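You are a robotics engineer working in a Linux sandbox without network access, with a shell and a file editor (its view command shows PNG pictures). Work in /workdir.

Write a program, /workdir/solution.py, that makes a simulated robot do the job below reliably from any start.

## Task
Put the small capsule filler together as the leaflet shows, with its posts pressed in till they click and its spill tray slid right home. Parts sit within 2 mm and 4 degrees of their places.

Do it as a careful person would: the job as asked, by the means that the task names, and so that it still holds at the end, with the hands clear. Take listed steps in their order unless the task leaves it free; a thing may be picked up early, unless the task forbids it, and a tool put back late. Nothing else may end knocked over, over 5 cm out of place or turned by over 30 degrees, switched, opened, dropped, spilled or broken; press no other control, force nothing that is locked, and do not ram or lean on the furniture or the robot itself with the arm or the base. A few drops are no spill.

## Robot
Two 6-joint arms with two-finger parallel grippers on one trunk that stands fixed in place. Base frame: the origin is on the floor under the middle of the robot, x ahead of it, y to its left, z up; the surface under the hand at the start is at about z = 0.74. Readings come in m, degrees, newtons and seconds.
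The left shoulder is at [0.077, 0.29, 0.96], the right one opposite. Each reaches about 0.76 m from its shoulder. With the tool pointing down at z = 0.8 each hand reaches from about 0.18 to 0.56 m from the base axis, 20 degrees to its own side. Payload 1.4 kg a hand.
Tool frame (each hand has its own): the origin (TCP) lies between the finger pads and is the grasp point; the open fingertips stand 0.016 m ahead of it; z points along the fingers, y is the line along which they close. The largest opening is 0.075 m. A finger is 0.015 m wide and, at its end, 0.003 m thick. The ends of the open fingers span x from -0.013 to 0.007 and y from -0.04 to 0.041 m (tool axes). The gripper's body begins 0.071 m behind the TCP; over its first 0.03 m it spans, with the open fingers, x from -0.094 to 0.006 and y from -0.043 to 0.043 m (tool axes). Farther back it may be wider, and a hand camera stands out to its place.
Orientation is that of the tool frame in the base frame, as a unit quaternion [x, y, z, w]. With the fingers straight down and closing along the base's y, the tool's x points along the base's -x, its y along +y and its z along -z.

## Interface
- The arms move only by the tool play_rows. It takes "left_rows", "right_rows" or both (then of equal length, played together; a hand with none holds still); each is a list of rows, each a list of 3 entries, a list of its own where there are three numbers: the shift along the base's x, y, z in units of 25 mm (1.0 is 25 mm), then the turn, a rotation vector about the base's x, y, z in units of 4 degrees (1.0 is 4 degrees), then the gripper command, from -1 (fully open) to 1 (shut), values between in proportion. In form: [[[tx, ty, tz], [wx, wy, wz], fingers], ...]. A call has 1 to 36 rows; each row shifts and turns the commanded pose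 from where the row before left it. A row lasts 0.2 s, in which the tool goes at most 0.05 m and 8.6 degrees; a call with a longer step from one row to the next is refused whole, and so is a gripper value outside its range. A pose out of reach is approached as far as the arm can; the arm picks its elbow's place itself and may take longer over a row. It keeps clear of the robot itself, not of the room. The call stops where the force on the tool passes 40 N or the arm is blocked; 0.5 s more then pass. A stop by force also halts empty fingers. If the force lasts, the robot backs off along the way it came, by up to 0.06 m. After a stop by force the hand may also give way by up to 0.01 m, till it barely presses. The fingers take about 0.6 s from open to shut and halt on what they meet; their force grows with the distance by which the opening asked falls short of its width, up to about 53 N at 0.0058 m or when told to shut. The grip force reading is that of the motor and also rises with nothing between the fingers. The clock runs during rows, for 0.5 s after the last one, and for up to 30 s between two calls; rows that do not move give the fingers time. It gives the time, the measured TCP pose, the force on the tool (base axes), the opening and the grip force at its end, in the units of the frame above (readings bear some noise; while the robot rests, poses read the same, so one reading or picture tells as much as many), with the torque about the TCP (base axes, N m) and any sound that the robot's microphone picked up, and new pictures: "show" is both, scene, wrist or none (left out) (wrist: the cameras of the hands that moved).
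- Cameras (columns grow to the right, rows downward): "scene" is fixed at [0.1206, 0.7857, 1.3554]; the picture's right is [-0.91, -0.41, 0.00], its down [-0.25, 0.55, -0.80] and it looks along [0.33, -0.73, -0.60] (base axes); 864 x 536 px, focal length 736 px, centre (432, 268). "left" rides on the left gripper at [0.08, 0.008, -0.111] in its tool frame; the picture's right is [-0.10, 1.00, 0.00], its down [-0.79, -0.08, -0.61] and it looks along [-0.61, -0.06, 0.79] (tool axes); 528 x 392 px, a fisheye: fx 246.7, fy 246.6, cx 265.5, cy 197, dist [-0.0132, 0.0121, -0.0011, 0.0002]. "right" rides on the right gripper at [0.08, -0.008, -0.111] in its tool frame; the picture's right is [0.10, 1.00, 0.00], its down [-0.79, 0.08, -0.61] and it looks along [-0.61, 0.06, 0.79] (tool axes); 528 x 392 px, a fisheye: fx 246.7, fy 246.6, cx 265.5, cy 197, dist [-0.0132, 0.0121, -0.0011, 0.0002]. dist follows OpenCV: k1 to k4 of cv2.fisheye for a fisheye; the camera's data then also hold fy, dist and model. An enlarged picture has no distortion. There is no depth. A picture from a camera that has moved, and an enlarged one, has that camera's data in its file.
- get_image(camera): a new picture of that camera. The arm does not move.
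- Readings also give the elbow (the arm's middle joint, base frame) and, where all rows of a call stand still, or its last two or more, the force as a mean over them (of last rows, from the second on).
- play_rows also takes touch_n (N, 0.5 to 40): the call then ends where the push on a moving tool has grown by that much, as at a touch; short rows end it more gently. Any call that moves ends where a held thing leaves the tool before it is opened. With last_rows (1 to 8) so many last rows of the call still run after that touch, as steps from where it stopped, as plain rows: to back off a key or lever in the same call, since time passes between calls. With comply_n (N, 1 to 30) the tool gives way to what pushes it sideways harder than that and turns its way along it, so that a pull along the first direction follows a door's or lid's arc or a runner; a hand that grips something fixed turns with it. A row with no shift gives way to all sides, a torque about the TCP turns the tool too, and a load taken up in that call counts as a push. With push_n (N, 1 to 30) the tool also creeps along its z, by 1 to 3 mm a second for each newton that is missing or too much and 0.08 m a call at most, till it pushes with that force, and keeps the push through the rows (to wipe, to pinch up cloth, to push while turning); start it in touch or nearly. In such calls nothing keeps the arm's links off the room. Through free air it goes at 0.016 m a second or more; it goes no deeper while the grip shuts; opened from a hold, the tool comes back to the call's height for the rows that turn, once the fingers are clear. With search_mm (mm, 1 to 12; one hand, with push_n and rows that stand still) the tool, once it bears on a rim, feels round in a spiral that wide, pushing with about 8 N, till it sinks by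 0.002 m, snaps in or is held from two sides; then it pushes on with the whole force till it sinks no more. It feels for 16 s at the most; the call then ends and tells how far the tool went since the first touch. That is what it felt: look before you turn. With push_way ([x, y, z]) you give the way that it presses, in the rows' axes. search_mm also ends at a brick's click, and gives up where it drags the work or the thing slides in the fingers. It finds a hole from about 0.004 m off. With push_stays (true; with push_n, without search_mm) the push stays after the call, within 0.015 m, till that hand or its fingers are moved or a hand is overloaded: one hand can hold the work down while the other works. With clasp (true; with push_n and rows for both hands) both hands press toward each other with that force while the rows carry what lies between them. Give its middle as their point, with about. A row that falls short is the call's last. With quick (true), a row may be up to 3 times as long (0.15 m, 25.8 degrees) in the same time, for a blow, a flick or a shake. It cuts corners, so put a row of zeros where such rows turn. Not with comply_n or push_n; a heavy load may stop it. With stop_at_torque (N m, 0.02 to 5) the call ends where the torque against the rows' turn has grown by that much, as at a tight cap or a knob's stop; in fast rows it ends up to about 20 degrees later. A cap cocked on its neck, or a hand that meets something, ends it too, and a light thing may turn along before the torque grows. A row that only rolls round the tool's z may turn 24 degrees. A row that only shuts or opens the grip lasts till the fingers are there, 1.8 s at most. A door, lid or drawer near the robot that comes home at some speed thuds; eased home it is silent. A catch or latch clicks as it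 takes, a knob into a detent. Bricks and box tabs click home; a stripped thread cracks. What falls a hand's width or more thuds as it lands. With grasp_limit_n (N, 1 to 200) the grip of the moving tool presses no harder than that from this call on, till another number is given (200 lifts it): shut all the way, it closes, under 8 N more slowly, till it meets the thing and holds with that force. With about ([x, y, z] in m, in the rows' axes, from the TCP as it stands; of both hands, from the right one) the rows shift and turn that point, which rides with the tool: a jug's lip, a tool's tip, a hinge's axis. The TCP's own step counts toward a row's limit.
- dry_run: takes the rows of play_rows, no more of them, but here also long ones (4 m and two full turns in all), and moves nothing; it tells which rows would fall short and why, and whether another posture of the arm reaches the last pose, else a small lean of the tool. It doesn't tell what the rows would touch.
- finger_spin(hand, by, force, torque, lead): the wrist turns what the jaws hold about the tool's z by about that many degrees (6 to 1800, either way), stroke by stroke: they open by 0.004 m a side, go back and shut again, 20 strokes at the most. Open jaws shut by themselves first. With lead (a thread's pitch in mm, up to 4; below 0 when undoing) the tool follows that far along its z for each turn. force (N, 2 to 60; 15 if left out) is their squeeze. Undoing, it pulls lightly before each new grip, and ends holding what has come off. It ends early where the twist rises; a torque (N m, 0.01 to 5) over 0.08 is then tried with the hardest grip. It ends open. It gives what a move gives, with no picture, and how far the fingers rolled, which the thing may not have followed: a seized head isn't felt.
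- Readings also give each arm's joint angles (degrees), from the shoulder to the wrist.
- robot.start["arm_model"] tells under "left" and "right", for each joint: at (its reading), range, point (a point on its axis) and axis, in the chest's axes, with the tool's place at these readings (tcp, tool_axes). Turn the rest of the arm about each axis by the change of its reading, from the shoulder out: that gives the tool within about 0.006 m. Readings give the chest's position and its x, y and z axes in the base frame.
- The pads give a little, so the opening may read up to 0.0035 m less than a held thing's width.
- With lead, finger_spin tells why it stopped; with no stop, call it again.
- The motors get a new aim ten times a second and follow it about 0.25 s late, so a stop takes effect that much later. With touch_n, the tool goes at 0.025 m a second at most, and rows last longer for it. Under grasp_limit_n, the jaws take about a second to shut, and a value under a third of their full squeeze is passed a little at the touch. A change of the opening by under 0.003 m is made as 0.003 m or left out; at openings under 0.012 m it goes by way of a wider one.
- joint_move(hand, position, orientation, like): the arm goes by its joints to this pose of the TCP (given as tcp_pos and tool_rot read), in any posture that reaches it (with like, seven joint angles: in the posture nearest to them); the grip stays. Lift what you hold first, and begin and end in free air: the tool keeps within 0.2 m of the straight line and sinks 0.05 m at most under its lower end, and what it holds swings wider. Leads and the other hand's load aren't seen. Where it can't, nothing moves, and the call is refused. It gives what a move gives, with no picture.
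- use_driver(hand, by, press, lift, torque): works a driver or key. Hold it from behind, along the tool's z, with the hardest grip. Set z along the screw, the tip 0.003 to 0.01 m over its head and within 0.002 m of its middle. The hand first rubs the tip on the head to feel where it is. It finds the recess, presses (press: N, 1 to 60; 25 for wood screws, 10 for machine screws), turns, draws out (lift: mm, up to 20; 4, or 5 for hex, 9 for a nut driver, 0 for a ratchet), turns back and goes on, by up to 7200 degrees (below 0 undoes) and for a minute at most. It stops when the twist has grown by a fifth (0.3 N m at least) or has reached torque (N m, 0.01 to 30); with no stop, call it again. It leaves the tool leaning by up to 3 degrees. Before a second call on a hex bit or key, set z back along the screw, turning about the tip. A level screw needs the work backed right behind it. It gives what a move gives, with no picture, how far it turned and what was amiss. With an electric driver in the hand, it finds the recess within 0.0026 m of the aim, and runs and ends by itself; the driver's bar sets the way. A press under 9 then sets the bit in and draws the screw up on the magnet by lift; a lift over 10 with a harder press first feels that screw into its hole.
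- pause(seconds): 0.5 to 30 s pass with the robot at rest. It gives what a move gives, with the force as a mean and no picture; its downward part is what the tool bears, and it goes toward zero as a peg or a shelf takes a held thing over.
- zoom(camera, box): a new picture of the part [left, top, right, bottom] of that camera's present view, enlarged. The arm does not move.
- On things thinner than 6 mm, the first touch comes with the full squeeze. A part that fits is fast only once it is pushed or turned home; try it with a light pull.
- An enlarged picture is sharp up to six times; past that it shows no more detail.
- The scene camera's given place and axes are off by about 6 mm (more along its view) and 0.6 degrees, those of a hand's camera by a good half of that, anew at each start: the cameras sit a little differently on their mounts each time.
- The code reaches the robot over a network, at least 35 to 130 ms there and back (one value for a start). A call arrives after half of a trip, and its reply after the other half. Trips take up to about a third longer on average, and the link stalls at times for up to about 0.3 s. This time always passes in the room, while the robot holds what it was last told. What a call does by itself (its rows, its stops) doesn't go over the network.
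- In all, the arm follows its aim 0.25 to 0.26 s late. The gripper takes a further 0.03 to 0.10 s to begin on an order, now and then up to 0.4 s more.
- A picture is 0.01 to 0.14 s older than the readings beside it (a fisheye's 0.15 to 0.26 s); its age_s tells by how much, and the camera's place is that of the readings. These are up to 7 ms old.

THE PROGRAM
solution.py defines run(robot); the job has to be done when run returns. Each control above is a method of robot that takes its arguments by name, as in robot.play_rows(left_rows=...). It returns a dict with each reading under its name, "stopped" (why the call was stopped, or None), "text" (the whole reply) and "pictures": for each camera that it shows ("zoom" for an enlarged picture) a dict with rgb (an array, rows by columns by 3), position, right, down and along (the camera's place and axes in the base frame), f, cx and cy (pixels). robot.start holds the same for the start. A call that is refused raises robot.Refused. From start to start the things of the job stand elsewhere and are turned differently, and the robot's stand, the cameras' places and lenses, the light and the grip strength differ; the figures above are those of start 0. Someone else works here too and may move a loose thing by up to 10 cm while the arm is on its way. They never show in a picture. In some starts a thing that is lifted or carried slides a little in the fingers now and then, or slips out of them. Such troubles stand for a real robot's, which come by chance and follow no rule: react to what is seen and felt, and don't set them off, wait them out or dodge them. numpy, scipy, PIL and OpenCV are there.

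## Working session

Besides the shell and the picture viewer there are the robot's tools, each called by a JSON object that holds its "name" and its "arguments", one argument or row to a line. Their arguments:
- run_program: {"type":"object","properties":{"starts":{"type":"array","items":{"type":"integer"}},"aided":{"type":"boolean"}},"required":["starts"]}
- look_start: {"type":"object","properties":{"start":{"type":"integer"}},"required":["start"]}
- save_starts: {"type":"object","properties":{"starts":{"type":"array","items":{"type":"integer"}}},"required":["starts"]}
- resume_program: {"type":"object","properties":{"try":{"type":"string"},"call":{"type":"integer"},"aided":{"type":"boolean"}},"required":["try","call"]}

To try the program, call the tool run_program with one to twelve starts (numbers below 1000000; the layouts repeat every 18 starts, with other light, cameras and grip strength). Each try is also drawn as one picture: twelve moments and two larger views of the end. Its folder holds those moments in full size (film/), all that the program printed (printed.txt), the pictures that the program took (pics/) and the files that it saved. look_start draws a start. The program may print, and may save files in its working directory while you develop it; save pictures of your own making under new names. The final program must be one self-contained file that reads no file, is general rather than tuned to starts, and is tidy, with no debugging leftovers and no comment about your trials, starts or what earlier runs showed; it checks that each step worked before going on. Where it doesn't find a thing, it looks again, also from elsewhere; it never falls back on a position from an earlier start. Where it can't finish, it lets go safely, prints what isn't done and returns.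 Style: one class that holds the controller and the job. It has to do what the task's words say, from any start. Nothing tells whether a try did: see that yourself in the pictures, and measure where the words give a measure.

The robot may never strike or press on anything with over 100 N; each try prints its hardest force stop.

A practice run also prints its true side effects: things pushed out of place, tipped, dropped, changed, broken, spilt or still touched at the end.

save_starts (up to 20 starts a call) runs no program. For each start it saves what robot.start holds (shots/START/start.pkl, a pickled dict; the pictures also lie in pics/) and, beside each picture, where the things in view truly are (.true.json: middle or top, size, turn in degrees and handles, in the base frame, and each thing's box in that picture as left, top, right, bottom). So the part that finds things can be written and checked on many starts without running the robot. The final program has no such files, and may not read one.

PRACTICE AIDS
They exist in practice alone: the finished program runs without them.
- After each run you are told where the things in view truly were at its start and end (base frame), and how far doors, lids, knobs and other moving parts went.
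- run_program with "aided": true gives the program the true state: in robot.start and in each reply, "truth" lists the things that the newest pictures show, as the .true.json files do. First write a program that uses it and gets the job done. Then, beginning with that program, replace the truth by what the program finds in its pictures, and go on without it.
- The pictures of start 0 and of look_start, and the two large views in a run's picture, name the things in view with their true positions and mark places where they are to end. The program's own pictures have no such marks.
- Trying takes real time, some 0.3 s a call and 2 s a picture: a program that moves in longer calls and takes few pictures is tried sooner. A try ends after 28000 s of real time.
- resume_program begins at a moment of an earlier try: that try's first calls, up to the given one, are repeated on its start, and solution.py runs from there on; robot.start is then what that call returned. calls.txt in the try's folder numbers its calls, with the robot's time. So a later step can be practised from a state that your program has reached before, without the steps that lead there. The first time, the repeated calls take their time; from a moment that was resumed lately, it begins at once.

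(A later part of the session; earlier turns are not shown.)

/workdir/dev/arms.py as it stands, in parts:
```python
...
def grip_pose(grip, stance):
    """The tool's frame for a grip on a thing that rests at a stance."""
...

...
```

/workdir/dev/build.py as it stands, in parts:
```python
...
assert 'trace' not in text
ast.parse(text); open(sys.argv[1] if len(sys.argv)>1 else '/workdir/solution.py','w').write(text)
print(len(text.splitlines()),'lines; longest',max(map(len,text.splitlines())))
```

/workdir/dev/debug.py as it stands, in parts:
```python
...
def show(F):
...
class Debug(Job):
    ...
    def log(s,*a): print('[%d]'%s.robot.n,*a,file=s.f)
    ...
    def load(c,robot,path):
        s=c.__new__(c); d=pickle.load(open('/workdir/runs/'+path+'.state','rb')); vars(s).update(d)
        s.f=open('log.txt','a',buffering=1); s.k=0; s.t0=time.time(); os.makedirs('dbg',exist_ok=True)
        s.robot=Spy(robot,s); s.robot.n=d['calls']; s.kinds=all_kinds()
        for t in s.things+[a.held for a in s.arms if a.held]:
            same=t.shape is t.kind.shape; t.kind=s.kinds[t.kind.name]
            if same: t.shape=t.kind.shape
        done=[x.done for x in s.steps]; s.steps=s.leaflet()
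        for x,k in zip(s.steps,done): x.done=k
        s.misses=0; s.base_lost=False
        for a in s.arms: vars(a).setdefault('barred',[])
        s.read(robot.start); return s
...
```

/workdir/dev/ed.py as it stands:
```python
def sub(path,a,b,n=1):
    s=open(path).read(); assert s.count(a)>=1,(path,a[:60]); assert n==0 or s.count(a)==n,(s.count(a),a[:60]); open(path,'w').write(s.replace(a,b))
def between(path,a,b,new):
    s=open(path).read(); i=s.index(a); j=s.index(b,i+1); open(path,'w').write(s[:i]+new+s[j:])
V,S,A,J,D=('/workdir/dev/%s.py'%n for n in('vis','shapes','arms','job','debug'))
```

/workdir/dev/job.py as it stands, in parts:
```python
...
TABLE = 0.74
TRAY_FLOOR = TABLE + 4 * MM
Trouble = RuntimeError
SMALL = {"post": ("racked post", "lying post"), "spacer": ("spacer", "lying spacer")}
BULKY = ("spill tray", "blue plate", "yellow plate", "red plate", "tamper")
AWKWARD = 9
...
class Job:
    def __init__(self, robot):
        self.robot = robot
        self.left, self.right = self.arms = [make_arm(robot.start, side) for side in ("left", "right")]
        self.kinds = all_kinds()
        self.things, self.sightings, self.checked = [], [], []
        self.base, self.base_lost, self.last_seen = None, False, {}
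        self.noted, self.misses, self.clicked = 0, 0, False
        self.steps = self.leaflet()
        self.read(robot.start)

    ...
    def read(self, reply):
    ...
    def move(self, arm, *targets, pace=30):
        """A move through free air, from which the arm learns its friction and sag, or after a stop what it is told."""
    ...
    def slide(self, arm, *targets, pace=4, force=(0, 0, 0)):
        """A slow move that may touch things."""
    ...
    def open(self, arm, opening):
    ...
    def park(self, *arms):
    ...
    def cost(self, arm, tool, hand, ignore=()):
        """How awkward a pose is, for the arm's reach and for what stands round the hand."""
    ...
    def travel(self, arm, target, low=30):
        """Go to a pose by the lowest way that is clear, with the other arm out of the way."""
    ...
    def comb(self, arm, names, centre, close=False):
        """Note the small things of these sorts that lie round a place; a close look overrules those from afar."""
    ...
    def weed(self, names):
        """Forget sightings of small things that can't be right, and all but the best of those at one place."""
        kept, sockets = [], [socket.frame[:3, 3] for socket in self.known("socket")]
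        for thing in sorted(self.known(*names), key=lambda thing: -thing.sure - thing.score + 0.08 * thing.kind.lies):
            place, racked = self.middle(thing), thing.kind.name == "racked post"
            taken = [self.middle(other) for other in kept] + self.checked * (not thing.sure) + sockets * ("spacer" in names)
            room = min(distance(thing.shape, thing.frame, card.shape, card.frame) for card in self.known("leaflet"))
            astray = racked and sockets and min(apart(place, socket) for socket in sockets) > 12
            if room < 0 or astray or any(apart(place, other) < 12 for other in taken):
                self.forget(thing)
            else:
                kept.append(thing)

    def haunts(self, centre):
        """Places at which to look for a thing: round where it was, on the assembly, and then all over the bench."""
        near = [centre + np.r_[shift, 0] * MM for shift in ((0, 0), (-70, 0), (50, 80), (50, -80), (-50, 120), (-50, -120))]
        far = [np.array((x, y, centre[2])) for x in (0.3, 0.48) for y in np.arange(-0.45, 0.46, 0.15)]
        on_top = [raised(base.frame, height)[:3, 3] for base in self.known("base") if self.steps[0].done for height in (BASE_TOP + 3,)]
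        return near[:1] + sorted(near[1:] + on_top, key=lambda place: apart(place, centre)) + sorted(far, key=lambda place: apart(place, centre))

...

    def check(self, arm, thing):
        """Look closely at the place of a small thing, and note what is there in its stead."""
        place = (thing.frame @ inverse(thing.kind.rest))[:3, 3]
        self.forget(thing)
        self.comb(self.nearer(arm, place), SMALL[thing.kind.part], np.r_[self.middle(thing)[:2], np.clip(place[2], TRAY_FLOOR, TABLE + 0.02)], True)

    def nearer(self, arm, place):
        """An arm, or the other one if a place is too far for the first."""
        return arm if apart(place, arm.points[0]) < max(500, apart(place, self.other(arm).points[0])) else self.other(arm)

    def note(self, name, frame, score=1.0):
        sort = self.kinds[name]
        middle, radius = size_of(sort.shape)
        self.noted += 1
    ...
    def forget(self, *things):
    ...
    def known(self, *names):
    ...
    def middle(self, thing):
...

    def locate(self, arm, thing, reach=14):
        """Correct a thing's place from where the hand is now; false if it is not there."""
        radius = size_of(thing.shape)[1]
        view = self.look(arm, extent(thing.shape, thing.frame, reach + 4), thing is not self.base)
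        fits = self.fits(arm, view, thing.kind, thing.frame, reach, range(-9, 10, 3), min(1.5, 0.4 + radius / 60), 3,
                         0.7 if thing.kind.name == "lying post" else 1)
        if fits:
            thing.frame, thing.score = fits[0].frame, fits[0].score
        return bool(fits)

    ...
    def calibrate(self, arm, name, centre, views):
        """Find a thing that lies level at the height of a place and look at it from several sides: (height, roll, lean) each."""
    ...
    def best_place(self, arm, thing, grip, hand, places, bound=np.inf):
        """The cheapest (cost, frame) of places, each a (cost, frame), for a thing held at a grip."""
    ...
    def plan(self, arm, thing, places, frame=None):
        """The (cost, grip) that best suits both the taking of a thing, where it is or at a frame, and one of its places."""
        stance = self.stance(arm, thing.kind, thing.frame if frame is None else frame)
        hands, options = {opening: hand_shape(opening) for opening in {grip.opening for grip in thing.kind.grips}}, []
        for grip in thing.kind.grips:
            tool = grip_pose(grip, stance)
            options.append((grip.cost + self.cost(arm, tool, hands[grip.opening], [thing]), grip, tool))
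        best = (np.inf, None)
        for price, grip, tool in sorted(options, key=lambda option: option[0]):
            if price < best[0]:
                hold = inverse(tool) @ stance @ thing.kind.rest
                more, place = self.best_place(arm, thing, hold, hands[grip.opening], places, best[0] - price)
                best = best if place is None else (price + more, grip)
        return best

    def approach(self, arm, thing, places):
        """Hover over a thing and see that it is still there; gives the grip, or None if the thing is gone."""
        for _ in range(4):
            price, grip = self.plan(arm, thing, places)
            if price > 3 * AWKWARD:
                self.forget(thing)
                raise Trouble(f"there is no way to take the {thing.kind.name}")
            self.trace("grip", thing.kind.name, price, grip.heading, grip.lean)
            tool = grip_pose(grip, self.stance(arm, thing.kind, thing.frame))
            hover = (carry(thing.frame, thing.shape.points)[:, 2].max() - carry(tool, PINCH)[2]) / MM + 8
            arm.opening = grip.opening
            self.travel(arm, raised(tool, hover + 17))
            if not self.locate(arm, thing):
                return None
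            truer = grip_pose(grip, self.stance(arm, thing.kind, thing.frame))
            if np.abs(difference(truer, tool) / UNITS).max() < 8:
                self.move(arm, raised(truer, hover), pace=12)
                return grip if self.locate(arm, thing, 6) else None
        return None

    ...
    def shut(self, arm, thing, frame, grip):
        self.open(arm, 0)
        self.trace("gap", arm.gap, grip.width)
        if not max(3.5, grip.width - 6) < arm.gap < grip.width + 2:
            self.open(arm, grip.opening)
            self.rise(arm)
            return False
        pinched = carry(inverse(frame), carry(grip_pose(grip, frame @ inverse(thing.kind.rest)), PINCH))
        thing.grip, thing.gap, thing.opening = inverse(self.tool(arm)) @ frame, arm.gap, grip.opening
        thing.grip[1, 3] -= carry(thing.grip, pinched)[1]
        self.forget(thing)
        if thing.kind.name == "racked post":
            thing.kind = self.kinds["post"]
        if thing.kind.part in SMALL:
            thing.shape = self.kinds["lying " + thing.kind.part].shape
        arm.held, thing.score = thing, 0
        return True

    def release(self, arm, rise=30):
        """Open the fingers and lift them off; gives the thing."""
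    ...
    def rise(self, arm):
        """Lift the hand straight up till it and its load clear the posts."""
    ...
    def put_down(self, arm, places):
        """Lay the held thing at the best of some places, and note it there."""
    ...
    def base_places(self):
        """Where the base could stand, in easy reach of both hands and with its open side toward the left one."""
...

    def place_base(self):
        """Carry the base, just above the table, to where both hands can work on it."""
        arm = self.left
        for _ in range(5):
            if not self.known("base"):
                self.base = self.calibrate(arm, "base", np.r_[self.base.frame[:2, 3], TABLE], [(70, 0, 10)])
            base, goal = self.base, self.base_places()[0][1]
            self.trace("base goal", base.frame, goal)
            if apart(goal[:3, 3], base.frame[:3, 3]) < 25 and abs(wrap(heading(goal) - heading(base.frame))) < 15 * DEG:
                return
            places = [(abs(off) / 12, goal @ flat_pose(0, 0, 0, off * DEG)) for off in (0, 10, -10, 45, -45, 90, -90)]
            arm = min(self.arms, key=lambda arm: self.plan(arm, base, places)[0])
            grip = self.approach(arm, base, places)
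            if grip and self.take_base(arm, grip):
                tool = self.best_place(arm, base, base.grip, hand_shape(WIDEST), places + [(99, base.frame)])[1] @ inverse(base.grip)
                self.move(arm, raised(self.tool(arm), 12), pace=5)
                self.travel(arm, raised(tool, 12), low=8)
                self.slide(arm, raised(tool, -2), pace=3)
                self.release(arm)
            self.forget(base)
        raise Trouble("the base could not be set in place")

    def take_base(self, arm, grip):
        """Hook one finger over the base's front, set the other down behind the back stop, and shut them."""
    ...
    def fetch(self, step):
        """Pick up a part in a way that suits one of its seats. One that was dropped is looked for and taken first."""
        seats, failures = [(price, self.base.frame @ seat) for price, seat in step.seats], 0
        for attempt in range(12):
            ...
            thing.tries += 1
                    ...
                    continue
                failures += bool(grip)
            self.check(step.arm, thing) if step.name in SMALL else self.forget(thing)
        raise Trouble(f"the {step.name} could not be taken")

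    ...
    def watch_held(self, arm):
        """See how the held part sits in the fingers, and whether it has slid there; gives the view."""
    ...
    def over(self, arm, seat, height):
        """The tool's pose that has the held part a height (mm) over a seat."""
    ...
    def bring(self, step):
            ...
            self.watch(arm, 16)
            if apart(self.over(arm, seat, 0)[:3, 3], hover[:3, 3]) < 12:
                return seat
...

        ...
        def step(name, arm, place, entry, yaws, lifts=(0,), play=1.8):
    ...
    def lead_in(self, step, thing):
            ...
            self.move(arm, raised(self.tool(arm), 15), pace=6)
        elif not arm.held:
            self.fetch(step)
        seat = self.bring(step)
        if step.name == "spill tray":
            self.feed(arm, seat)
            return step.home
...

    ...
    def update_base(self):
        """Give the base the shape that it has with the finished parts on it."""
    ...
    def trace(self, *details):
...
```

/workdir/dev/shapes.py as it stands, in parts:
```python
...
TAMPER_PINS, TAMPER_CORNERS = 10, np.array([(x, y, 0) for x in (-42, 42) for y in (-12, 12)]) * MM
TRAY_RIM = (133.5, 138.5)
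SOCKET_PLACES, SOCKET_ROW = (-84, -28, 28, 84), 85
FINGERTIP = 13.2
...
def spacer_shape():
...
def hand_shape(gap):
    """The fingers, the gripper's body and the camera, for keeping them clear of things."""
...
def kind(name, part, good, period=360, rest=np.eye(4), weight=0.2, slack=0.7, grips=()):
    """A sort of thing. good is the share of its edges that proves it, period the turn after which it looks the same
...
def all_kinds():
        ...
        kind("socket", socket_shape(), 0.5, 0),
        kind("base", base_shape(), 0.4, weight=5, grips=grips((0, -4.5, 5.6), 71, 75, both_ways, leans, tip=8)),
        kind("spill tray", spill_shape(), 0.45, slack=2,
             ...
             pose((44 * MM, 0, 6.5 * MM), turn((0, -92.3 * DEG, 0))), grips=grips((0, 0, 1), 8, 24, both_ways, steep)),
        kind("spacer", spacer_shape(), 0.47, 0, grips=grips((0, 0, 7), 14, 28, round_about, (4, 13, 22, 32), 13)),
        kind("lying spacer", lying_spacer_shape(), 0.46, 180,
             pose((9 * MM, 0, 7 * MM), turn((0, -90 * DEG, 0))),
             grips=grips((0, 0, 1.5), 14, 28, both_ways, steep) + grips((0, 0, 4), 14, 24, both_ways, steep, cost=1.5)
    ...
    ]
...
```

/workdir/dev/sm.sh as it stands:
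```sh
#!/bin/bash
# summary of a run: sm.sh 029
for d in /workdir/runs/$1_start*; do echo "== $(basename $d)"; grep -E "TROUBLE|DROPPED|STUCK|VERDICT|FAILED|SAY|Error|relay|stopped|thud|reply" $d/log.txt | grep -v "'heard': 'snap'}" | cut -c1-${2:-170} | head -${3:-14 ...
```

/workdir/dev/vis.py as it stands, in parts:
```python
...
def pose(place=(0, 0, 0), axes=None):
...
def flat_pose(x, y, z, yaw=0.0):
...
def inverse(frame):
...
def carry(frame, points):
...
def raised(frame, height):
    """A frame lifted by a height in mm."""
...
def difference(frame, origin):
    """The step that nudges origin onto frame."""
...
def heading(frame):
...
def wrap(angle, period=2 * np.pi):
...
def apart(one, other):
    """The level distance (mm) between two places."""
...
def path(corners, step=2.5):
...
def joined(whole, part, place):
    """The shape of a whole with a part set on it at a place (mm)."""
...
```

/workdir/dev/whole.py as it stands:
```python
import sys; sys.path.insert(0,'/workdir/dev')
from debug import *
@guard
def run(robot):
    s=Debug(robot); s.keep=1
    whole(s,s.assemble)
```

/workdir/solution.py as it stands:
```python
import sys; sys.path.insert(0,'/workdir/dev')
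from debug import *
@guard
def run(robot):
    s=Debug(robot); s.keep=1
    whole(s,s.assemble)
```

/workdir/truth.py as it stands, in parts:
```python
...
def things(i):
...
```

View /workdir/pics/m.png

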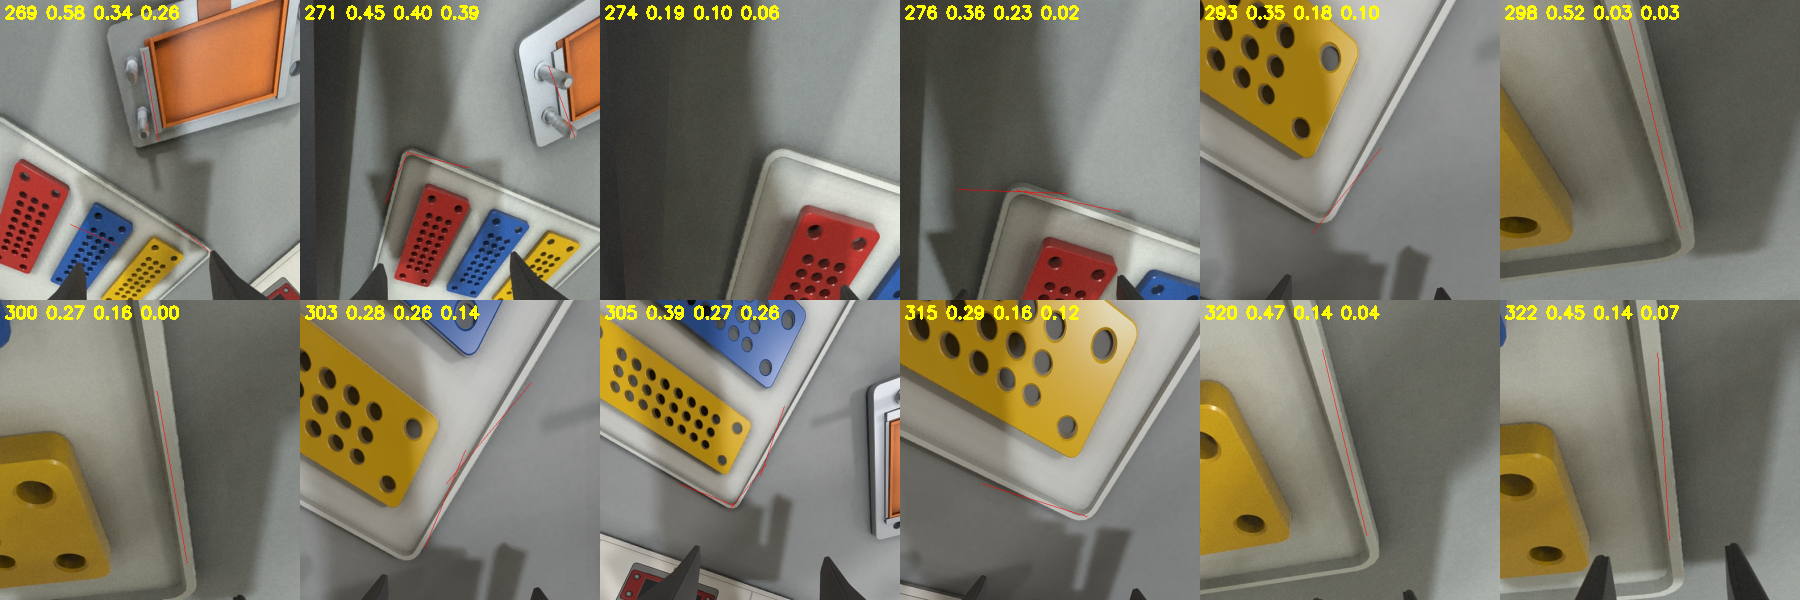

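```bash
cd /workdir; cat > /tmp/e.py <<'E'
import sys; sys.path.insert(0,'/workdir/dev')
from ed import *
# gap check
sub(J,'if not max(3.5, grip.width - 6) < arm.gap < grip.width + 2:','if not max(5.3, grip.width - 3.6) < arm.gap < grip.width + 0.4:')
sub(S,'grips((0, -4.5, 5.6), 71, 75','grips((0, -4.5, 5.6), 72, 75')
# closed hand + higher spacer grip
sub(S,'''        kind("spacer", spacer_shape(), 0.47, 0, grips=grips((0, 0, 7), 14, 28, round_about, (4, 13, 22, 32), 13)),
''','''        kind("spacer", spacer_shape(), 0.47, 0,
             grips=[grip for height in (7, 11) for grip in grips((0, 0, height), 14, 28, round_about, (4, 13, 22, 32), 13, cost=(height - 7) / 3)]),
''')
sub(J,'''        hands, options = {opening: hand_shape(opening) for opening in {grip.opening for grip in thing.kind.grips}}, []
        for grip in thing.kind.grips:
            tool = grip_pose(grip, stance)
            options.append((grip.cost + self.cost(arm, tool, hands[grip.opening], [thing]), grip, tool))
''','''        hands, options = {gap: hand_shape(gap) for gap in {gap for grip in thing.kind.grips for gap in (grip.opening, grip.width)}}, []
        for grip in thing.kind.grips:
            tool, closing = grip_pose(grip, stance), joined(hands[grip.opening], hands[grip.width], (0, 0, 0))
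            options.append((grip.cost + self.cost(arm, tool, closing, [thing]), grip, tool))
''')
# last look
sub(J,'''    def locate(self, arm, thing, reach=14):
        """Correct a thing's place from where the hand is now; false if it is not there."""''','''    def locate(self, arm, thing, reach=14, share=1.0):
        """Correct a thing's place from where the hand is now; false if it is not there."""''')
sub(J,'''0.7 if thing.kind.name == "lying post" else 1)''','''0.7 if thing.kind.name == "lying post" else share)''')
sub(J,'self.locate(arm, thing, 6)','self.locate(arm, thing, 6, 0.8)')
# rims
sub(J,'''            if room < 0 or astray or any(''','''            if room < 0 or astray or self.is_ridge(thing) or any(''')
sub(J,'''    def haunts(self, centre):''','''    def is_ridge(self, thing):
        """Whether what looks like a lying post runs along a tray's rim or a rail or edge of the base, which shine alike."""
        ends = carry(thing.frame, np.outer((PIN, POST_LENGTH - PIN), UP) * MM)
        outlines = [(tray.frame, TRAY_RIM) for tray in self.known("post tray", "plate tray")]
        outlines += [(base.frame, half) for base in self.known("base") for half in BASE_RIDGES]
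        gaps = [np.abs((np.abs(carry(inverse(frame), ends)[:, :2]) / MM - half).max(1)).max() for frame, half in outlines]
        return thing.kind.name == "lying post" and min(gaps) < 6

    def haunts(self, centre):''')
sub(S,'TRAY_RIM = (133.5, 138.5)\n','TRAY_RIM, BASE_RIDGES = (133.5, 138.5), ((51, 30), (76, 40))\n')
# standing posts
sub(J,'"post": ("racked post", "lying post")','"post": ("racked post", "post", "lying post")')
# tries
between(J,'    def check(self, arm, thing):','    def nearer','''    def check(self, arm, thing):
        """Look closely at the place of a small thing and note what is there in its stead; after many tries, pass it over."""
        place, before = self.middle(thing), self.noted
        height = np.clip((thing.frame @ inverse(thing.kind.rest))[2, 3], TRAY_FLOOR, TABLE + 0.02)
        self.forget(thing)
        if thing.tries > 4:
            self.checked.append(place)
            return
        self.comb(self.nearer(arm, place), SMALL[thing.kind.part], np.r_[place[:2], height], True)
        for other in self.things:
            other.tries += thing.tries * (other.number > before)

''')
sub(J,'''                failures += bool(grip)
''','''                failures += bool(grip)
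                arm.barred += [self.tool(arm)] * (step.name in SMALL)
''')
# base
sub(J,'''            if apart(goal[:3, 3], base.frame[:3, 3]) < 25 and abs(wrap(heading(goal) - heading(base.frame))) < 15 * DEG:
                return
''','''            if self.base_is_at(goal):
                self.site = base.frame
                return
''')
sub(J,'''    def place_base(self):''','''    def base_is_at(self, frame):
        return apart(frame[:3, 3], self.base.frame[:3, 3]) < 25 and abs(wrap(heading(frame) - heading(self.base.frame))) < 15 * DEG

    def base_is_astray(self):
        """Whether the base is away from its site while it is still bare, and so can be carried there."""
        return not any(step.done for step in self.steps) and not self.base_is_at(self.site)

    def place_base(self):''')
sub(J,'self.base, self.base_lost, self.last_seen = None, False, {}','self.base, self.site, self.base_lost, self.last_seen = None, None, False, {}')
sub(J,'''            if price > 3 * AWKWARD:
                break
            seat, step''','''            if price > 3 * AWKWARD or self.base_is_astray():
                break
            seat, step''')
sub(J,'''        elif not arm.held:
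            self.fetch(step)
''','''        elif not arm.held:
            if self.base_is_astray():
                self.place_base()
            self.fetch(step)
''')
sub(J,'''            if apart(self.over(arm, seat, 0)[:3, 3], hover[:3, 3]) < 12:''','''            if apart(self.over(arm, seat, 0)[:3, 3], hover[:3, 3]) < 12 and not self.base_is_astray():''')
sub(D,"s.misses=0; s.base_lost=False","s.misses=0; s.base_lost=False; vars(s).setdefault('site',s.base.frame)")
E
python3 /tmp/e.py; cp dev/whole.py solution.py; sed -n '/def lead_in/,/def is_home/p' dev/job.py | head -22
```

```text
    def lead_in(self, step, thing):
        """Get hold of a step's part in its guides, taking it where it already is or bringing it there; gives its seat."""
        arm = step.arm
        if thing:
            grip = self.approach(arm, thing, [(0, thing.frame)])
            if not (grip and self.take(arm, thing, grip)):
                raise Trouble(f"the {step.name} could not be taken again")
            if thing.guided:
                self.watch(arm)
                return step.home @ flat_pose(0, 0, 0, heading(self.tool(arm) @ thing.grip) - heading(self.base.frame)) if not thing.kind.period else step.home
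            self.move(arm, raised(self.tool(arm), 15), pace=6)
        elif not arm.held:
            if self.base_is_astray():
                self.place_base()
            self.fetch(step)
        seat = self.bring(step)
        if step.name == "spill tray":
            self.feed(arm, seat)
            return step.home
        self.thread(arm, seat, step.entry - seat[2, 3] / MM)
        return seat
```

```bash
cd /workdir; cat > /tmp/e.py <<'E'
import sys; sys.path.insert(0,'/workdir/dev')
from ed import *
between(J,'    def place_base(self):','    def take_base','''    def place_base(self):
        """Carry the base, just above the table, to where both hands can work on it, or as near to that as it will go."""
        arm = self.left
        for attempt in range(6):
            if not self.known("base"):
                self.base = self.calibrate(arm, "base", np.r_[self.base.frame[:2, 3], TABLE], [(70, 0, 10)])
            base, goal = self.base, self.base_places()[0][1]
            self.trace("base goal", base.frame, goal)
            if self.base_is_at(goal) or attempt == 5:
                break
            places = [(abs(off) / 12, goal @ flat_pose(0, 0, 0, off * DEG)) for off in (0, 10, -10, 45, -45, 90, -90)]
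            price, arm = min(((self.plan(arm, base, places)[0], arm) for arm in self.arms), key=lambda option: option[0])
            if price > 3 * AWKWARD:
                break
            grip = self.approach(arm, base, places)
            if grip and self.take_base(arm, grip):
                tool = self.best_place(arm, base, base.grip, hand_shape(WIDEST), places + [(99, base.frame)])[1] @ inverse(base.grip)
                self.move(arm, raised(self.tool(arm), 12), pace=5)
                self.travel(arm, raised(tool, 12), low=8)
                self.slide(arm, raised(tool, -2), pace=3)
                self.release(arm)
            self.forget(base)
        self.site = self.base.frame

''')
E
python3 /tmp/e.py; cd dev; python3 -c "import debug"
```

```text
(no output)
```

{"name": "run_program", "arguments": {
  "starts": [105,107,108,110],
  "aided": true
}}

```text
start 105: the program ran to its end; ended at 946 s after 551 calls; force stops 0; side effects: none; picture: runs/050_start105/film.png
truly, at the start (base frame, m): filler base middle [0.438, -0.076, 0.751], turned 95.0 degrees; spill tray middle [0.4, 0.21, 0.753], turned -102.0 degrees; spacer middle [0.532, 0.345, 0.753], turned 57.0 degrees; spacer middle [0.403, 0.336, 0.753], turned 60.0 degrees; spacer middle [0.585, 0.082, 0.749], turned -47.0 degrees; spacer middle [0.514, 0.179, 0.753], turned -139.0 degrees; narrow body plate middle [0.476, -0.316, 0.748], turned -105.0 degrees; narrow middle plate middle [0.555, -0.338, 0.748], turned -105.0 degrees; narrow capping plate middle [0.397, -0.295, 0.75], turned -105.0 degrees; narrow tamper middle [0.443, -0.436, 0.761], turned -15.0 degrees; guide post middle [0.545, 0.309, 0.777], turned -90.0 degrees; guide post middle [0.545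, 0.253, 0.777], turned -90.0 degrees; guide post middle [0.545, 0.197, 0.777], turned -90.0 degrees; guide post middle [0.545, 0.141, 0.777], turned -90.0 degrees; plate tray middle [0.467, -0.351, 0.744], turned -105.0 degrees; post tray middle [0.46, 0.225, 0.747], turned -90.0 degrees
truly, at the end (base frame, m): filler base middle [0.417, -0.042, 0.751], turned -145.0 degrees; spill tray middle [0.41, -0.031, 0.765], turned -145.0 degrees; spacer middle [0.375, -0.09, 0.768], turned -59.0 degrees; spacer middle [0.459, 0.007, 0.768], turned 11.0 degrees; spacer middle [0.477, -0.02, 0.768], turned -97.0 degrees; spacer middle [0.357, -0.064, 0.768], turned -172.0 degrees; narrow body plate middle [0.417, -0.042, 0.782], turned -145.0 degrees; narrow middle plate middle [0.417, -0.042, 0.791], turned -145.0 degrees; narrow capping plate middle [0.417, -0.042, 0.801], turned -145.0 degrees; narrow tamper middle [0.416, -0.042, 0.814], turned 35.0 degrees; guide post middle [0.477, -0.019, 0.78], turned -147.0 degrees; guide post middle [0.375, -0.09, 0.78], turned -138.0 degrees; guide post middle [0.459, 0.007, 0.78], turned -133.0 degrees; guide post middle [0.357, -0.064, 0.78], turned -127.0 degrees; plate tray middle [0.467, -0.351, 0.744], turned -105.0 degrees; post tray middle [0.455, 0.219, 0.747], turned -87.0 degrees

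start 107: the program ran to its end; ended at 828 s after 479 calls; force stops 0; side effects: none; picture: runs/050_start107/film.png
truly, at the start (base frame, m): filler base middle [0.528, 0.025, 0.751], turned 19.0 degrees; spill tray middle [0.367, 0.293, 0.753], turned -62.0 degrees; spacer middle [0.608, 0.192, 0.749], turned 9.0 degrees; spacer middle [0.539, 0.175, 0.746], turned 63.0 degrees; spacer middle [0.453, 0.43, 0.753], turned 16.0 degrees; spacer middle [0.518, 0.484, 0.746], turned -3.0 degrees; narrow body plate middle [0.503, -0.192, 0.748], turned -90.0 degrees; narrow middle plate middle [0.585, -0.192, 0.748], turned -90.0 degrees; narrow capping plate middle [0.421, -0.192, 0.75], turned -90.0 degrees; narrow tamper middle [0.502, -0.316, 0.761], turned 0.0 degrees; guide post middle [0.545, 0.409, 0.777], turned -90.0 degrees; guide post middle [0.545, 0.353, 0.777], turned -90.0 degrees; guide post middle [0.545, 0.297, 0.777], turned -90.0 degrees; guide post middle [0.545, 0.241, 0.777], turned -90.0 degrees; plate tray middle [0.503, -0.228, 0.744], turned -90.0 degrees; post tray middle [0.46, 0.325, 0.747], turned -90.0 degrees
truly, at the end (base frame, m): filler base middle [0.412, 0.046, 0.751], turned -134.0 degrees; spill tray middle [0.403, 0.056, 0.765], turned -134.0 degrees; spacer middle [0.358, 0.013, 0.768], turned 8.0 degrees; spacer middle [0.381, -0.009, 0.768], turned -140.0 degrees; spacer middle [0.444, 0.102, 0.768], turned -46.0 degrees; spacer middle [0.467, 0.08, 0.768], turned 53.0 degrees; narrow body plate middle [0.412, 0.047, 0.782], turned -134.0 degrees; narrow middle plate middle [0.412, 0.046, 0.791], turned -134.0 degrees; narrow capping plate middle [0.412, 0.046, 0.801], turned -134.0 degrees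; narrow tamper middle [0.412, 0.046, 0.814], turned 46.0 degrees; guide post middle [0.467, 0.08, 0.78], turned -147.0 degrees; guide post middle [0.381, -0.009, 0.78], turned -142.0 degrees; guide post middle [0.444, 0.102, 0.78], turned -133.0 degrees; guide post middle [0.358, 0.013, 0.78], turned -124.0 degrees; post tray middle [0.46, 0.325, 0.747], turned -90.0 degrees; plate tray middle [0.503, -0.228, 0.744], turned -90.0 degrees

start 108: the program ran to its end; ended at 785 s after 454 calls; force stops 0; side effects: none; picture: runs/050_start108/film.png
truly, at the start (base frame, m): filler base middle [0.363, 0.001, 0.751], turned 171.0 degrees; spill tray middle [0.31, 0.252, 0.753], turned -77.0 degrees; spacer middle [0.505, 0.24, 0.753], turned -165.0 degrees; spacer middle [0.457, 0.407, 0.753], turned -67.0 degrees; spacer middle [0.361, 0.369, 0.753], turned 67.0 degrees; spacer middle [0.352, 0.151, 0.753], turned -156.0 degrees; narrow body plate middle [0.367, -0.209, 0.748], turned -93.0 degrees; narrow middle plate middle [0.448, -0.214, 0.748], turned -93.0 degrees; narrow capping plate middle [0.285, -0.204, 0.75], turned -93.0 degrees; narrow tamper middle [0.359, -0.333, 0.761], turned -3.0 degrees; guide post middle [0.436, 0.367, 0.777], turned -77.0 degrees; guide post middle [0.448, 0.313, 0.777], turned -77.0 degrees; guide post middle [0.461, 0.258, 0.777], turned -77.0 degrees; guide post middle [0.473, 0.204, 0.777], turned -77.0 degrees; post tray middle [0.372, 0.266, 0.747], turned -77.0 degrees; plate tray middle [0.364, -0.245, 0.744], turned -93.0 degrees
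truly, at the end (base frame, m): filler base middle [0.354, -0.007, 0.751], turned -134.0 degrees; spill tray middle [0.345, 0.003, 0.765], turned -134.0 degrees; spacer middle [0.384, 0.049, 0.768], turned 160.0 degrees; spacer middle [0.323, -0.063, 0.768], turned 2.0 degrees; spacer middle [0.299, -0.04, 0.768], turned -169.0 degrees; narrow body plate middle [0.354, -0.007, 0.782], turned -134.0 degrees; narrow middle plate middle [0.354, -0.007, 0.791], turned 46.0 degrees; narrow capping plate middle [0.353, -0.007, 0.801], turned -134.0 degrees; narrow tamper middle [0.352, -0.007, 0.814], turned 46.0 degrees; guide post middle [0.408, 0.027, 0.78], turned -130.0 degrees; guide post middle [0.322, -0.062, 0.78], turned -122.0 degrees; guide post middle [0.385, 0.049, 0.78], turned -115.0 degrees; guide post middle [0.299, -0.04, 0.78], turned -107.0 degrees; plate tray middle [0.364, -0.245, 0.744], turned -93.0 degrees; post tray middle [0.372, 0.266, 0.747], turned -77.0 degrees

start 110: the program ran to its end; ended at 858 s after 496 calls; force stops 0; side effects: none; picture: runs/050_start110/film.png
truly, at the start (base frame, m): filler base middle [0.401, 0.092, 0.751], turned -139.0 degrees; spill tray middle [0.28, 0.332, 0.753], turned -85.0 degrees; spacer middle [0.296, 0.458, 0.753], turned 110.0 degrees; spacer middle [0.358, 0.286, 0.753], turned 12.0 degrees; spacer middle [0.478, 0.259, 0.753], turned 32.0 degrees; spacer middle [0.262, 0.41, 0.753], turned 160.0 degrees; narrow body plate middle [0.345, -0.213, 0.748], turned -91.0 degrees; narrow middle plate middle [0.427, -0.215, 0.748], turned -91.0 degrees; narrow capping plate middle [0.263, -0.211, 0.75], turned -91.0 degrees; narrow tamper middle [0.42, -0.359, 0.761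], turned -94.0 degrees; guide post middle [0.421, 0.428, 0.777], turned -85.0 degrees; guide post middle [0.425, 0.373, 0.777], turned -85.0 degrees; guide post middle [0.43, 0.317, 0.777], turned -85.0 degrees; guide post middle [0.435, 0.261, 0.777], turned -85.0 degrees; plate tray middle [0.344, -0.249, 0.744], turned -91.0 degrees; post tray middle [0.343, 0.338, 0.747], turned -85.0 degrees
truly, at the end (base frame, m): filler base middle [0.352, 0.015, 0.751], turned -134.0 degrees; spill tray middle [0.343, 0.024, 0.765], turned -134.0 degrees; spacer middle [0.297, -0.019, 0.768], turned -27.0 degrees; spacer middle [0.384, 0.07, 0.768], turned -12.0 degrees; spacer middle [0.321, -0.041, 0.768], turned 92.0 degrees; narrow body plate middle [0.352, 0.015, 0.782], turned -134.0 degrees; narrow middle plate middle [0.352, 0.015, 0.791], turned -134.0 degrees; narrow capping plate middle [0.352, 0.015, 0.801], turned -134.0 degrees; narrow tamper middle [0.351, 0.015, 0.814], turned 46.0 degrees; guide post middle [0.407, 0.048, 0.78], turned -149.0 degrees; guide post middle [0.32, -0.041, 0.78], turned -146.0 degrees; guide post middle [0.384, 0.071, 0.78], turned -133.0 degrees; guide post middle [0.297, -0.018, 0.78], turned -124.0 degrees; post tray middle [0.342, 0.338, 0.747], turned -85.0 degrees; plate tray middle [0.344, -0.249, 0.744], turned -91.0 degrees
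```

```bash
cd /workdir; dev/sm.sh 050; grep -h "saved step[0459]$" runs/050_start1{08,10}/log.txt | tr '\n' ' '
```

```text
== 050_start105
[551] VERDICT GOOD n=13 worst=1.0 [] cpu 98 real 526 sim 945
== 050_start107
[296] relay 9.82 [np.float64(13.26555626324543), inf]
[479] VERDICT GOOD n=13 worst=1.1 [] cpu 95 real 461 sim 828
== 050_start108
[454] VERDICT GOOD n=13 worst=2.0 [] cpu 81 real 432 sim 784
== 050_start110
[370] reply {'stopped': 'stopped in row 6 (right hand): the held thing left the tool; the commanded pose is now the measured one', 'stopped in row 6 (right hand)': 'the h
[370] TROUBLE the right arm stopped: stopped in row 6 (right hand): the held thing left the tool; the commanded pose is now the measured one
[496] VERDICT GOOD n=13 worst=1.0 [] cpu 84 real 473 sim 858
[94] saved step0 [210] saved step4 [234] saved step5 [343] saved step9 [94] saved step0 [212] saved step4 [243] saved step5 [357] saved step9 
```

```bash
cd /workdir; sed -n '/saved step5/,/saved step9/p' runs/050_start105/log.txt | grep -vE "\] (trim|in hand|lined|dipped|lowered|cpu|bring|lies)|assembly|held |set " | cut -c1-130 | head -70
```

```text
[302] saved step5
[302] grip spacer 3.28 30 32
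[304] #144 spacer 0.73 0.73 0.70 (583.7 81.2 737.3 yaw -0.2 tilt 0.4) 83 f1685 x0..533 y42..495
[306] #145 spacer 0.64 0.64 0.64 (583.5 80.9 737.2 yaw -0.2 tilt 0.5) 83 f1969 x43..485 y60..474
[309] at grip [-1.77  1.61 -4.57  0.31  0.32  0.32]
[310] gap 15.8 14
[314] #146 spacer 0.73 0.73 0.72 0.24 (585.9 82.5 737.7 yaw 0.0 tilt 0.2) 83 f844 x2..525 y48..487
[314] #147 lying spacer 0.36 0.31 0.31 0.20 (588.7 93.4 749.7 yaw 67.6 tilt 89.9) 110 f844 x2..525 y48..487
[314] grip spacer 1.67 0 13
[316] #148 spacer 0.88 0.88 0.88 (509.3 175.8 743.1 yaw 0.1 tilt 0.4) 83 f1679 x6..528 y8..529
[318] #149 spacer 0.86 0.86 0.86 (508.8 175.7 742.2 yaw 0.1 tilt 0.6) 83 f1969 x45..489 y34..500
[320] at grip [-1.48 -0.14 -0.87  0.06  0.2  -0.03]
[321] gap 12.2 14
[343] saved step6
[343] grip spacer 2.11 30 22
[345] #159 spacer 0.85 0.85 0.85 (391.3 327.8 743.9 yaw 0.2 tilt 0.8) 83 f1660 x5..532 y20..515
[345] grip spacer 1.89 0 13
[347] #160 spacer 0.86 0.86 0.86 (391.3 328.3 743.8 yaw 0.4 tilt 0.9) 83 f1714 x6..527 y15..525
[349] #161 spacer 0.84 0.84 0.84 (391.0 327.5 743.6 yaw 0.4 tilt 1.0) 83 f1969 x51..482 y42..495
[351] at grip [-2.94 -0.47 -1.48 -0.24  0.59 -0.01]
[352] gap 12.2 14
[356] slid? 0.59 0.59 [-0.31 -0.09  0.24  0.1   0.2  -0.02]
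[372] saved step7
[372] grip spacer 2.23 90 13
[374] #171 spacer 0.81 0.81 0.81 (521.2 342.0 742.0 yaw 0.2 tilt 0.8) 83 f1774 x0..528 y10..519
[374] grip spacer 2.57 90 13
[376] #172 spacer 0.86 0.86 0.86 (521.7 342.3 742.4 yaw 0.2 tilt 1.1) 83 f1747 x6..533 y12..522
[378] #173 spacer 0.78 0.78 0.78 (521.3 340.5 741.5 yaw 0.3 tilt 1.2) 83 f1969 x53..478 y47..492
[380] at grip [-2.37  0.84 -3.77 -0.03  0.77 -0.1 ]
[381] gap 12.4 14
[405] saved step8
[405] grip spacer 5.24 0 32
[407] #187 spacer 0.63 0.63 0.63 (585.2 82.5 736.7 yaw 0.0 tilt 0.4) 83 f1625 x6..529 y43..487
[409] #188 spacer 0.54 0.54 0.54 (585.0 81.4 736.7 yaw 0.0 tilt 0.4) 83 f1969 x46..495 y62..473
[413] at grip [-1.56  0.99 -1.33 -0.   -0.16 -0.02]
[414] gap 12.6 14
[437] saved step9
```

```bash
cd /workdir; cat > dev/stage.py <<'E'
import sys; sys.path.insert(0,'/workdir/dev')
from debug import *
def shift_base(s,d):
    old=s.base.frame.copy(); keep=s.base_places
    s.base_places=lambda:[(0,pose(np.array(d)*MM)@old)]
    s.place_base(); s.log('staged base at',show(s.base.frame)); del s.base_places
    s.base.frame=old; s.site=old; s.park(*s.arms)
def stand_post(s,step,d,z=TRAY_FLOOR):
    s.update_base(); arm=step.arm; s.fetch(step); s.watch_held(arm)
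    p=s.tool(arm)@arm.held.grip; place=np.r_[p[:2,3]+np.array(d)*MM,z]
    s.put_down(arm,[(0,flat_pose(*place,y*DEG)) for y in range(0,360,30)])
    s.forget(s.things[-1]); step.dropped=True; s.last_seen['post']=np.r_[(place+s.base.frame[:3,3])[:2]/2,TRAY_FLOOR]
    s.log('staged',{(tuple(t['centre']),t['tilt']) for t in s.robot.get_image(camera='left').get('truth') if 'guide post' in t['name']})
def rim(s):
    arm=s.right; t=s.known('plate tray')[0]
    for z in (5,1):
        g=grips((0,0,z),4,24,(0,),(8,))[0]; side=np.sign(t.frame[1,0])
        st=t.frame@pose((side*133.5*MM,0,0)); st=st@flat_pose(0,0,0,np.pi/2); 
        if st[0,0]<0: st=st@flat_pose(0,0,0,np.pi)
        tool=grip_pose(g,st); arm.opening=24; s.travel(arm,raised(tool,25)); s.move(arm,tool,pace=5); s.open(arm,0); s.log('rim gap',z,arm.gap,difference(s.tool(arm),tool)/UNITS); s.open(arm,24); s.rise(arm)
@guard
def run(robot):
    CASE
E
cat > /tmp/c.sh <<'E'
#!/bin/bash
python3 - "$1" <<'P'
import sys; open('/workdir/solution.py','w').write(open('/workdir/dev/stage.py').read().replace('CASE',sys.argv[1]))
P
E
chmod +x /tmp/c.sh; cp /tmp/c.sh dev/c.sh; dev/c.sh "s=Debug.load(robot,'050_start108/step0'); shift_base(s,(-88,10,0)); whole(s,lambda:[s.install(x) for x in s.steps[:2]])"
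```

```text
(no output)
```

{"name": "resume_program", "arguments": {
  "try": "050_start108",
  "call": 94,
  "aided": true
}}

```text
start 108: the program ran to its end; ended at 434 s after 138 calls; force stops 0; side effects: none; picture: runs/051_start108/film.png
truly, at the start (base frame, m): filler base middle [0.363, 0.001, 0.751], turned 171.0 degrees; spill tray middle [0.31, 0.252, 0.753], turned -77.0 degrees; spacer middle [0.505, 0.24, 0.753], turned -165.0 degrees; spacer middle [0.457, 0.407, 0.753], turned -67.0 degrees; spacer middle [0.361, 0.369, 0.753], turned 67.0 degrees; spacer middle [0.352, 0.151, 0.753], turned -156.0 degrees; narrow body plate middle [0.367, -0.209, 0.748], turned -93.0 degrees; narrow middle plate middle [0.448, -0.214, 0.748], turned -93.0 degrees; narrow capping plate middle [0.285, -0.204, 0.75], turned -93.0 degrees; narrow tamper middle [0.359, -0.333, 0.761], turned -3.0 degrees; guide post middle [0.436, 0.367, 0.777], turned -77.0 degrees; guide post middle [0.448, 0.313, 0.777], turned -77.0 degrees; guide post middle [0.461, 0.258, 0.777], turned -77.0 degrees; guide post middle [0.473, 0.204, 0.777], turned -77.0 degrees; post tray middle [0.372, 0.266, 0.747], turned -77.0 degrees; plate tray middle [0.364, -0.245, 0.744], turned -93.0 degrees
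truly, at the end (base frame, m): filler base middle [0.352, -0.009, 0.751], turned -134.0 degrees; spill tray middle [0.343, 0.0, 0.765], turned -134.0 degrees; spacer middle [0.505, 0.24, 0.753], turned -165.0 degrees; spacer middle [0.457, 0.407, 0.753], turned -67.0 degrees; spacer middle [0.361, 0.369, 0.753], turned 67.0 degrees; spacer middle [0.352, 0.151, 0.753], turned -156.0 degrees; narrow body plate middle [0.367, -0.209, 0.748], turned -93.0 degrees; narrow middle plate middle [0.448, -0.214, 0.748], turned -93.0 degrees; narrow capping plate middle [0.285, -0.204, 0.75], turned -93.0 degrees; narrow tamper middle [0.359, -0.333, 0.761], turned -3.0 degrees; guide post middle [0.436, 0.367, 0.777], turned -77.0 degrees; guide post middle [0.448, 0.313, 0.777], turned -77.0 degrees; guide post middle [0.461, 0.258, 0.777], turned -77.0 degrees; guide post middle [0.297, -0.043, 0.78], turned -107.0 degrees; post tray middle [0.372, 0.266, 0.747], turned -77.0 degrees; plate tray middle [0.364, -0.245, 0.744], turned -93.0 degrees
```

```bash
cd /workdir; grep -E "TROUBLE|base goal|staged|grip |gap|lies|DONE|FAIL|Error|bring" runs/051*/log.txt | cut -c1-150; dev/c.sh "s=Debug.load(robot,'050_start110/step4'); s.keep=1; rim(s); stand_post(s,s.steps[4],(-20,4)); whole(s,lambda:s.install(s.steps[4]))"
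```

```text
[94] base goal (353.3 -2.8 740.0 yaw -133.8 tilt 0.0) (265.3 7.2 740.0 yaw -133.8 tilt 0.0)
[94] grip base 0.4 0 16
[102] gap 71.3 72
[111] base goal (266.4 7.6 740.0 yaw -133.6 tilt 0.0) (265.3 7.2 740.0 yaw -133.8 tilt 0.0)
[111] staged base at (266.4 7.6 740.0 yaw -133.6 tilt 0.0)
[112] grip spill tray 0.41 0 8
[118] grip spill tray 0.82 0 8
[124] at grip [-3.77  0.9  -1.89  0.29  0.63  0.05]
[125] gap 11.0 12
[127] bring 0.0
[132] TROUBLE the base is not where it stood
[136] bring inf
[136] TROUBLE the spill tray can't be brought to its place
[149] base goal (265.0 6.5 740.5 yaw -133.7 tilt 0.8) (350.3 -3.3 740.0 yaw -134.0 tilt 0.0)
[149] grip base 0.39 0 8
[150] TROUBLE the left arm stopped: row 5 (row 5: the arm would meet the robot's body; short by 0.006 m and 2.0 degrees)
[151] base goal (265.0 6.5 740.5 yaw -133.7 tilt 0.8) (350.3 -3.3 740.0 yaw -134.0 tilt 0.0)
[151] grip base 0.8 0 24
[159] gap 71.3 72
[168] base goal (350.7 -5.3 740.0 yaw -133.7 tilt 0.0) (350.3 -3.3 740.0 yaw -134.0 tilt 0.0)
[168] grip spill tray 0.41 0 8
[174] at grip [-0.38  0.58  0.29  0.05 -0.24 -0.03]
[175] gap 11.0 12
[177] bring 0.0
[202] lies [-0.57  0.07 -0.45  0.03 -0.48 -0.15]
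[202] grip racked post 0.14 90 13
[209] at grip [ 0.01  0.79  0.1  -0.12  0.14  0.05]
[210] gap 6.7 8
[212] bring 0.0
[228] lies [ 0.12  0.02 -0.53  0.71 -0.42 -0.02]
[228] DONE
```

{"name": "resume_program", "arguments": {
  "try": "050_start110",
  "call": 212,
  "aided": true
}}

```text
start 110: the program ran to its end; ended at 867 s after 229 calls; force stops 0; side effects: none; picture: runs/052_start110/film.png
truly, at the start (base frame, m): filler base middle [0.401, 0.092, 0.751], turned -139.0 degrees; spill tray middle [0.28, 0.332, 0.753], turned -85.0 degrees; spacer middle [0.296, 0.458, 0.753], turned 110.0 degrees; spacer middle [0.358, 0.286, 0.753], turned 12.0 degrees; spacer middle [0.478, 0.259, 0.753], turned 32.0 degrees; spacer middle [0.262, 0.41, 0.753], turned 160.0 degrees; narrow body plate middle [0.345, -0.213, 0.748], turned -91.0 degrees; narrow middle plate middle [0.427, -0.215, 0.748], turned -91.0 degrees; narrow capping plate middle [0.263, -0.211, 0.75], turned -91.0 degrees; narrow tamper middle [0.42, -0.359, 0.761], turned -94.0 degrees; guide post middle [0.421, 0.428, 0.777], turned -85.0 degrees; guide post middle [0.425, 0.373, 0.777], turned -85.0 degrees; guide post middle [0.43, 0.317, 0.777], turned -85.0 degrees; guide post middle [0.435, 0.261, 0.777], turned -85.0 degrees; plate tray middle [0.344, -0.249, 0.744], turned -91.0 degrees; post tray middle [0.343, 0.338, 0.747], turned -85.0 degrees
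truly, at the end (base frame, m): filler base middle [0.458, 0.465, 0.759], turned 37.0 degrees; spill tray middle [0.467, 0.455, 0.772], turned 37.0 degrees; spacer middle [0.295, 0.458, 0.753], turned 110.0 degrees; spacer middle [0.357, 0.286, 0.753], turned 12.0 degrees; spacer middle [0.477, 0.258, 0.753], turned 32.0 degrees; spacer middle [0.261, 0.41, 0.753], turned 159.0 degrees; narrow body plate middle [0.345, -0.214, 0.748], turned -92.0 degrees; narrow middle plate middle [0.427, -0.216, 0.748], turned -92.0 degrees; narrow capping plate middle [0.263, -0.211, 0.75], turned -92.0 degrees; narrow tamper middle [0.42, -0.361, 0.761], turned -94.0 degrees; guide post middle [0.389, 0.48, 0.753], turned -152.0 degrees; guide post middle [0.501, 0.515, 0.781], turned 25.0 degrees; guide post middle [0.421, 0.416, 0.793], turned -39.0 degrees; guide post middle [0.52, 0.49, 0.78], turned 47.0 degrees; post tray middle [0.342, 0.338, 0.747], turned -85.0 degrees; plate tray middle [0.345, -0.25, 0.744], turned -92.0 degrees
FAILED the post could not be fitted
```

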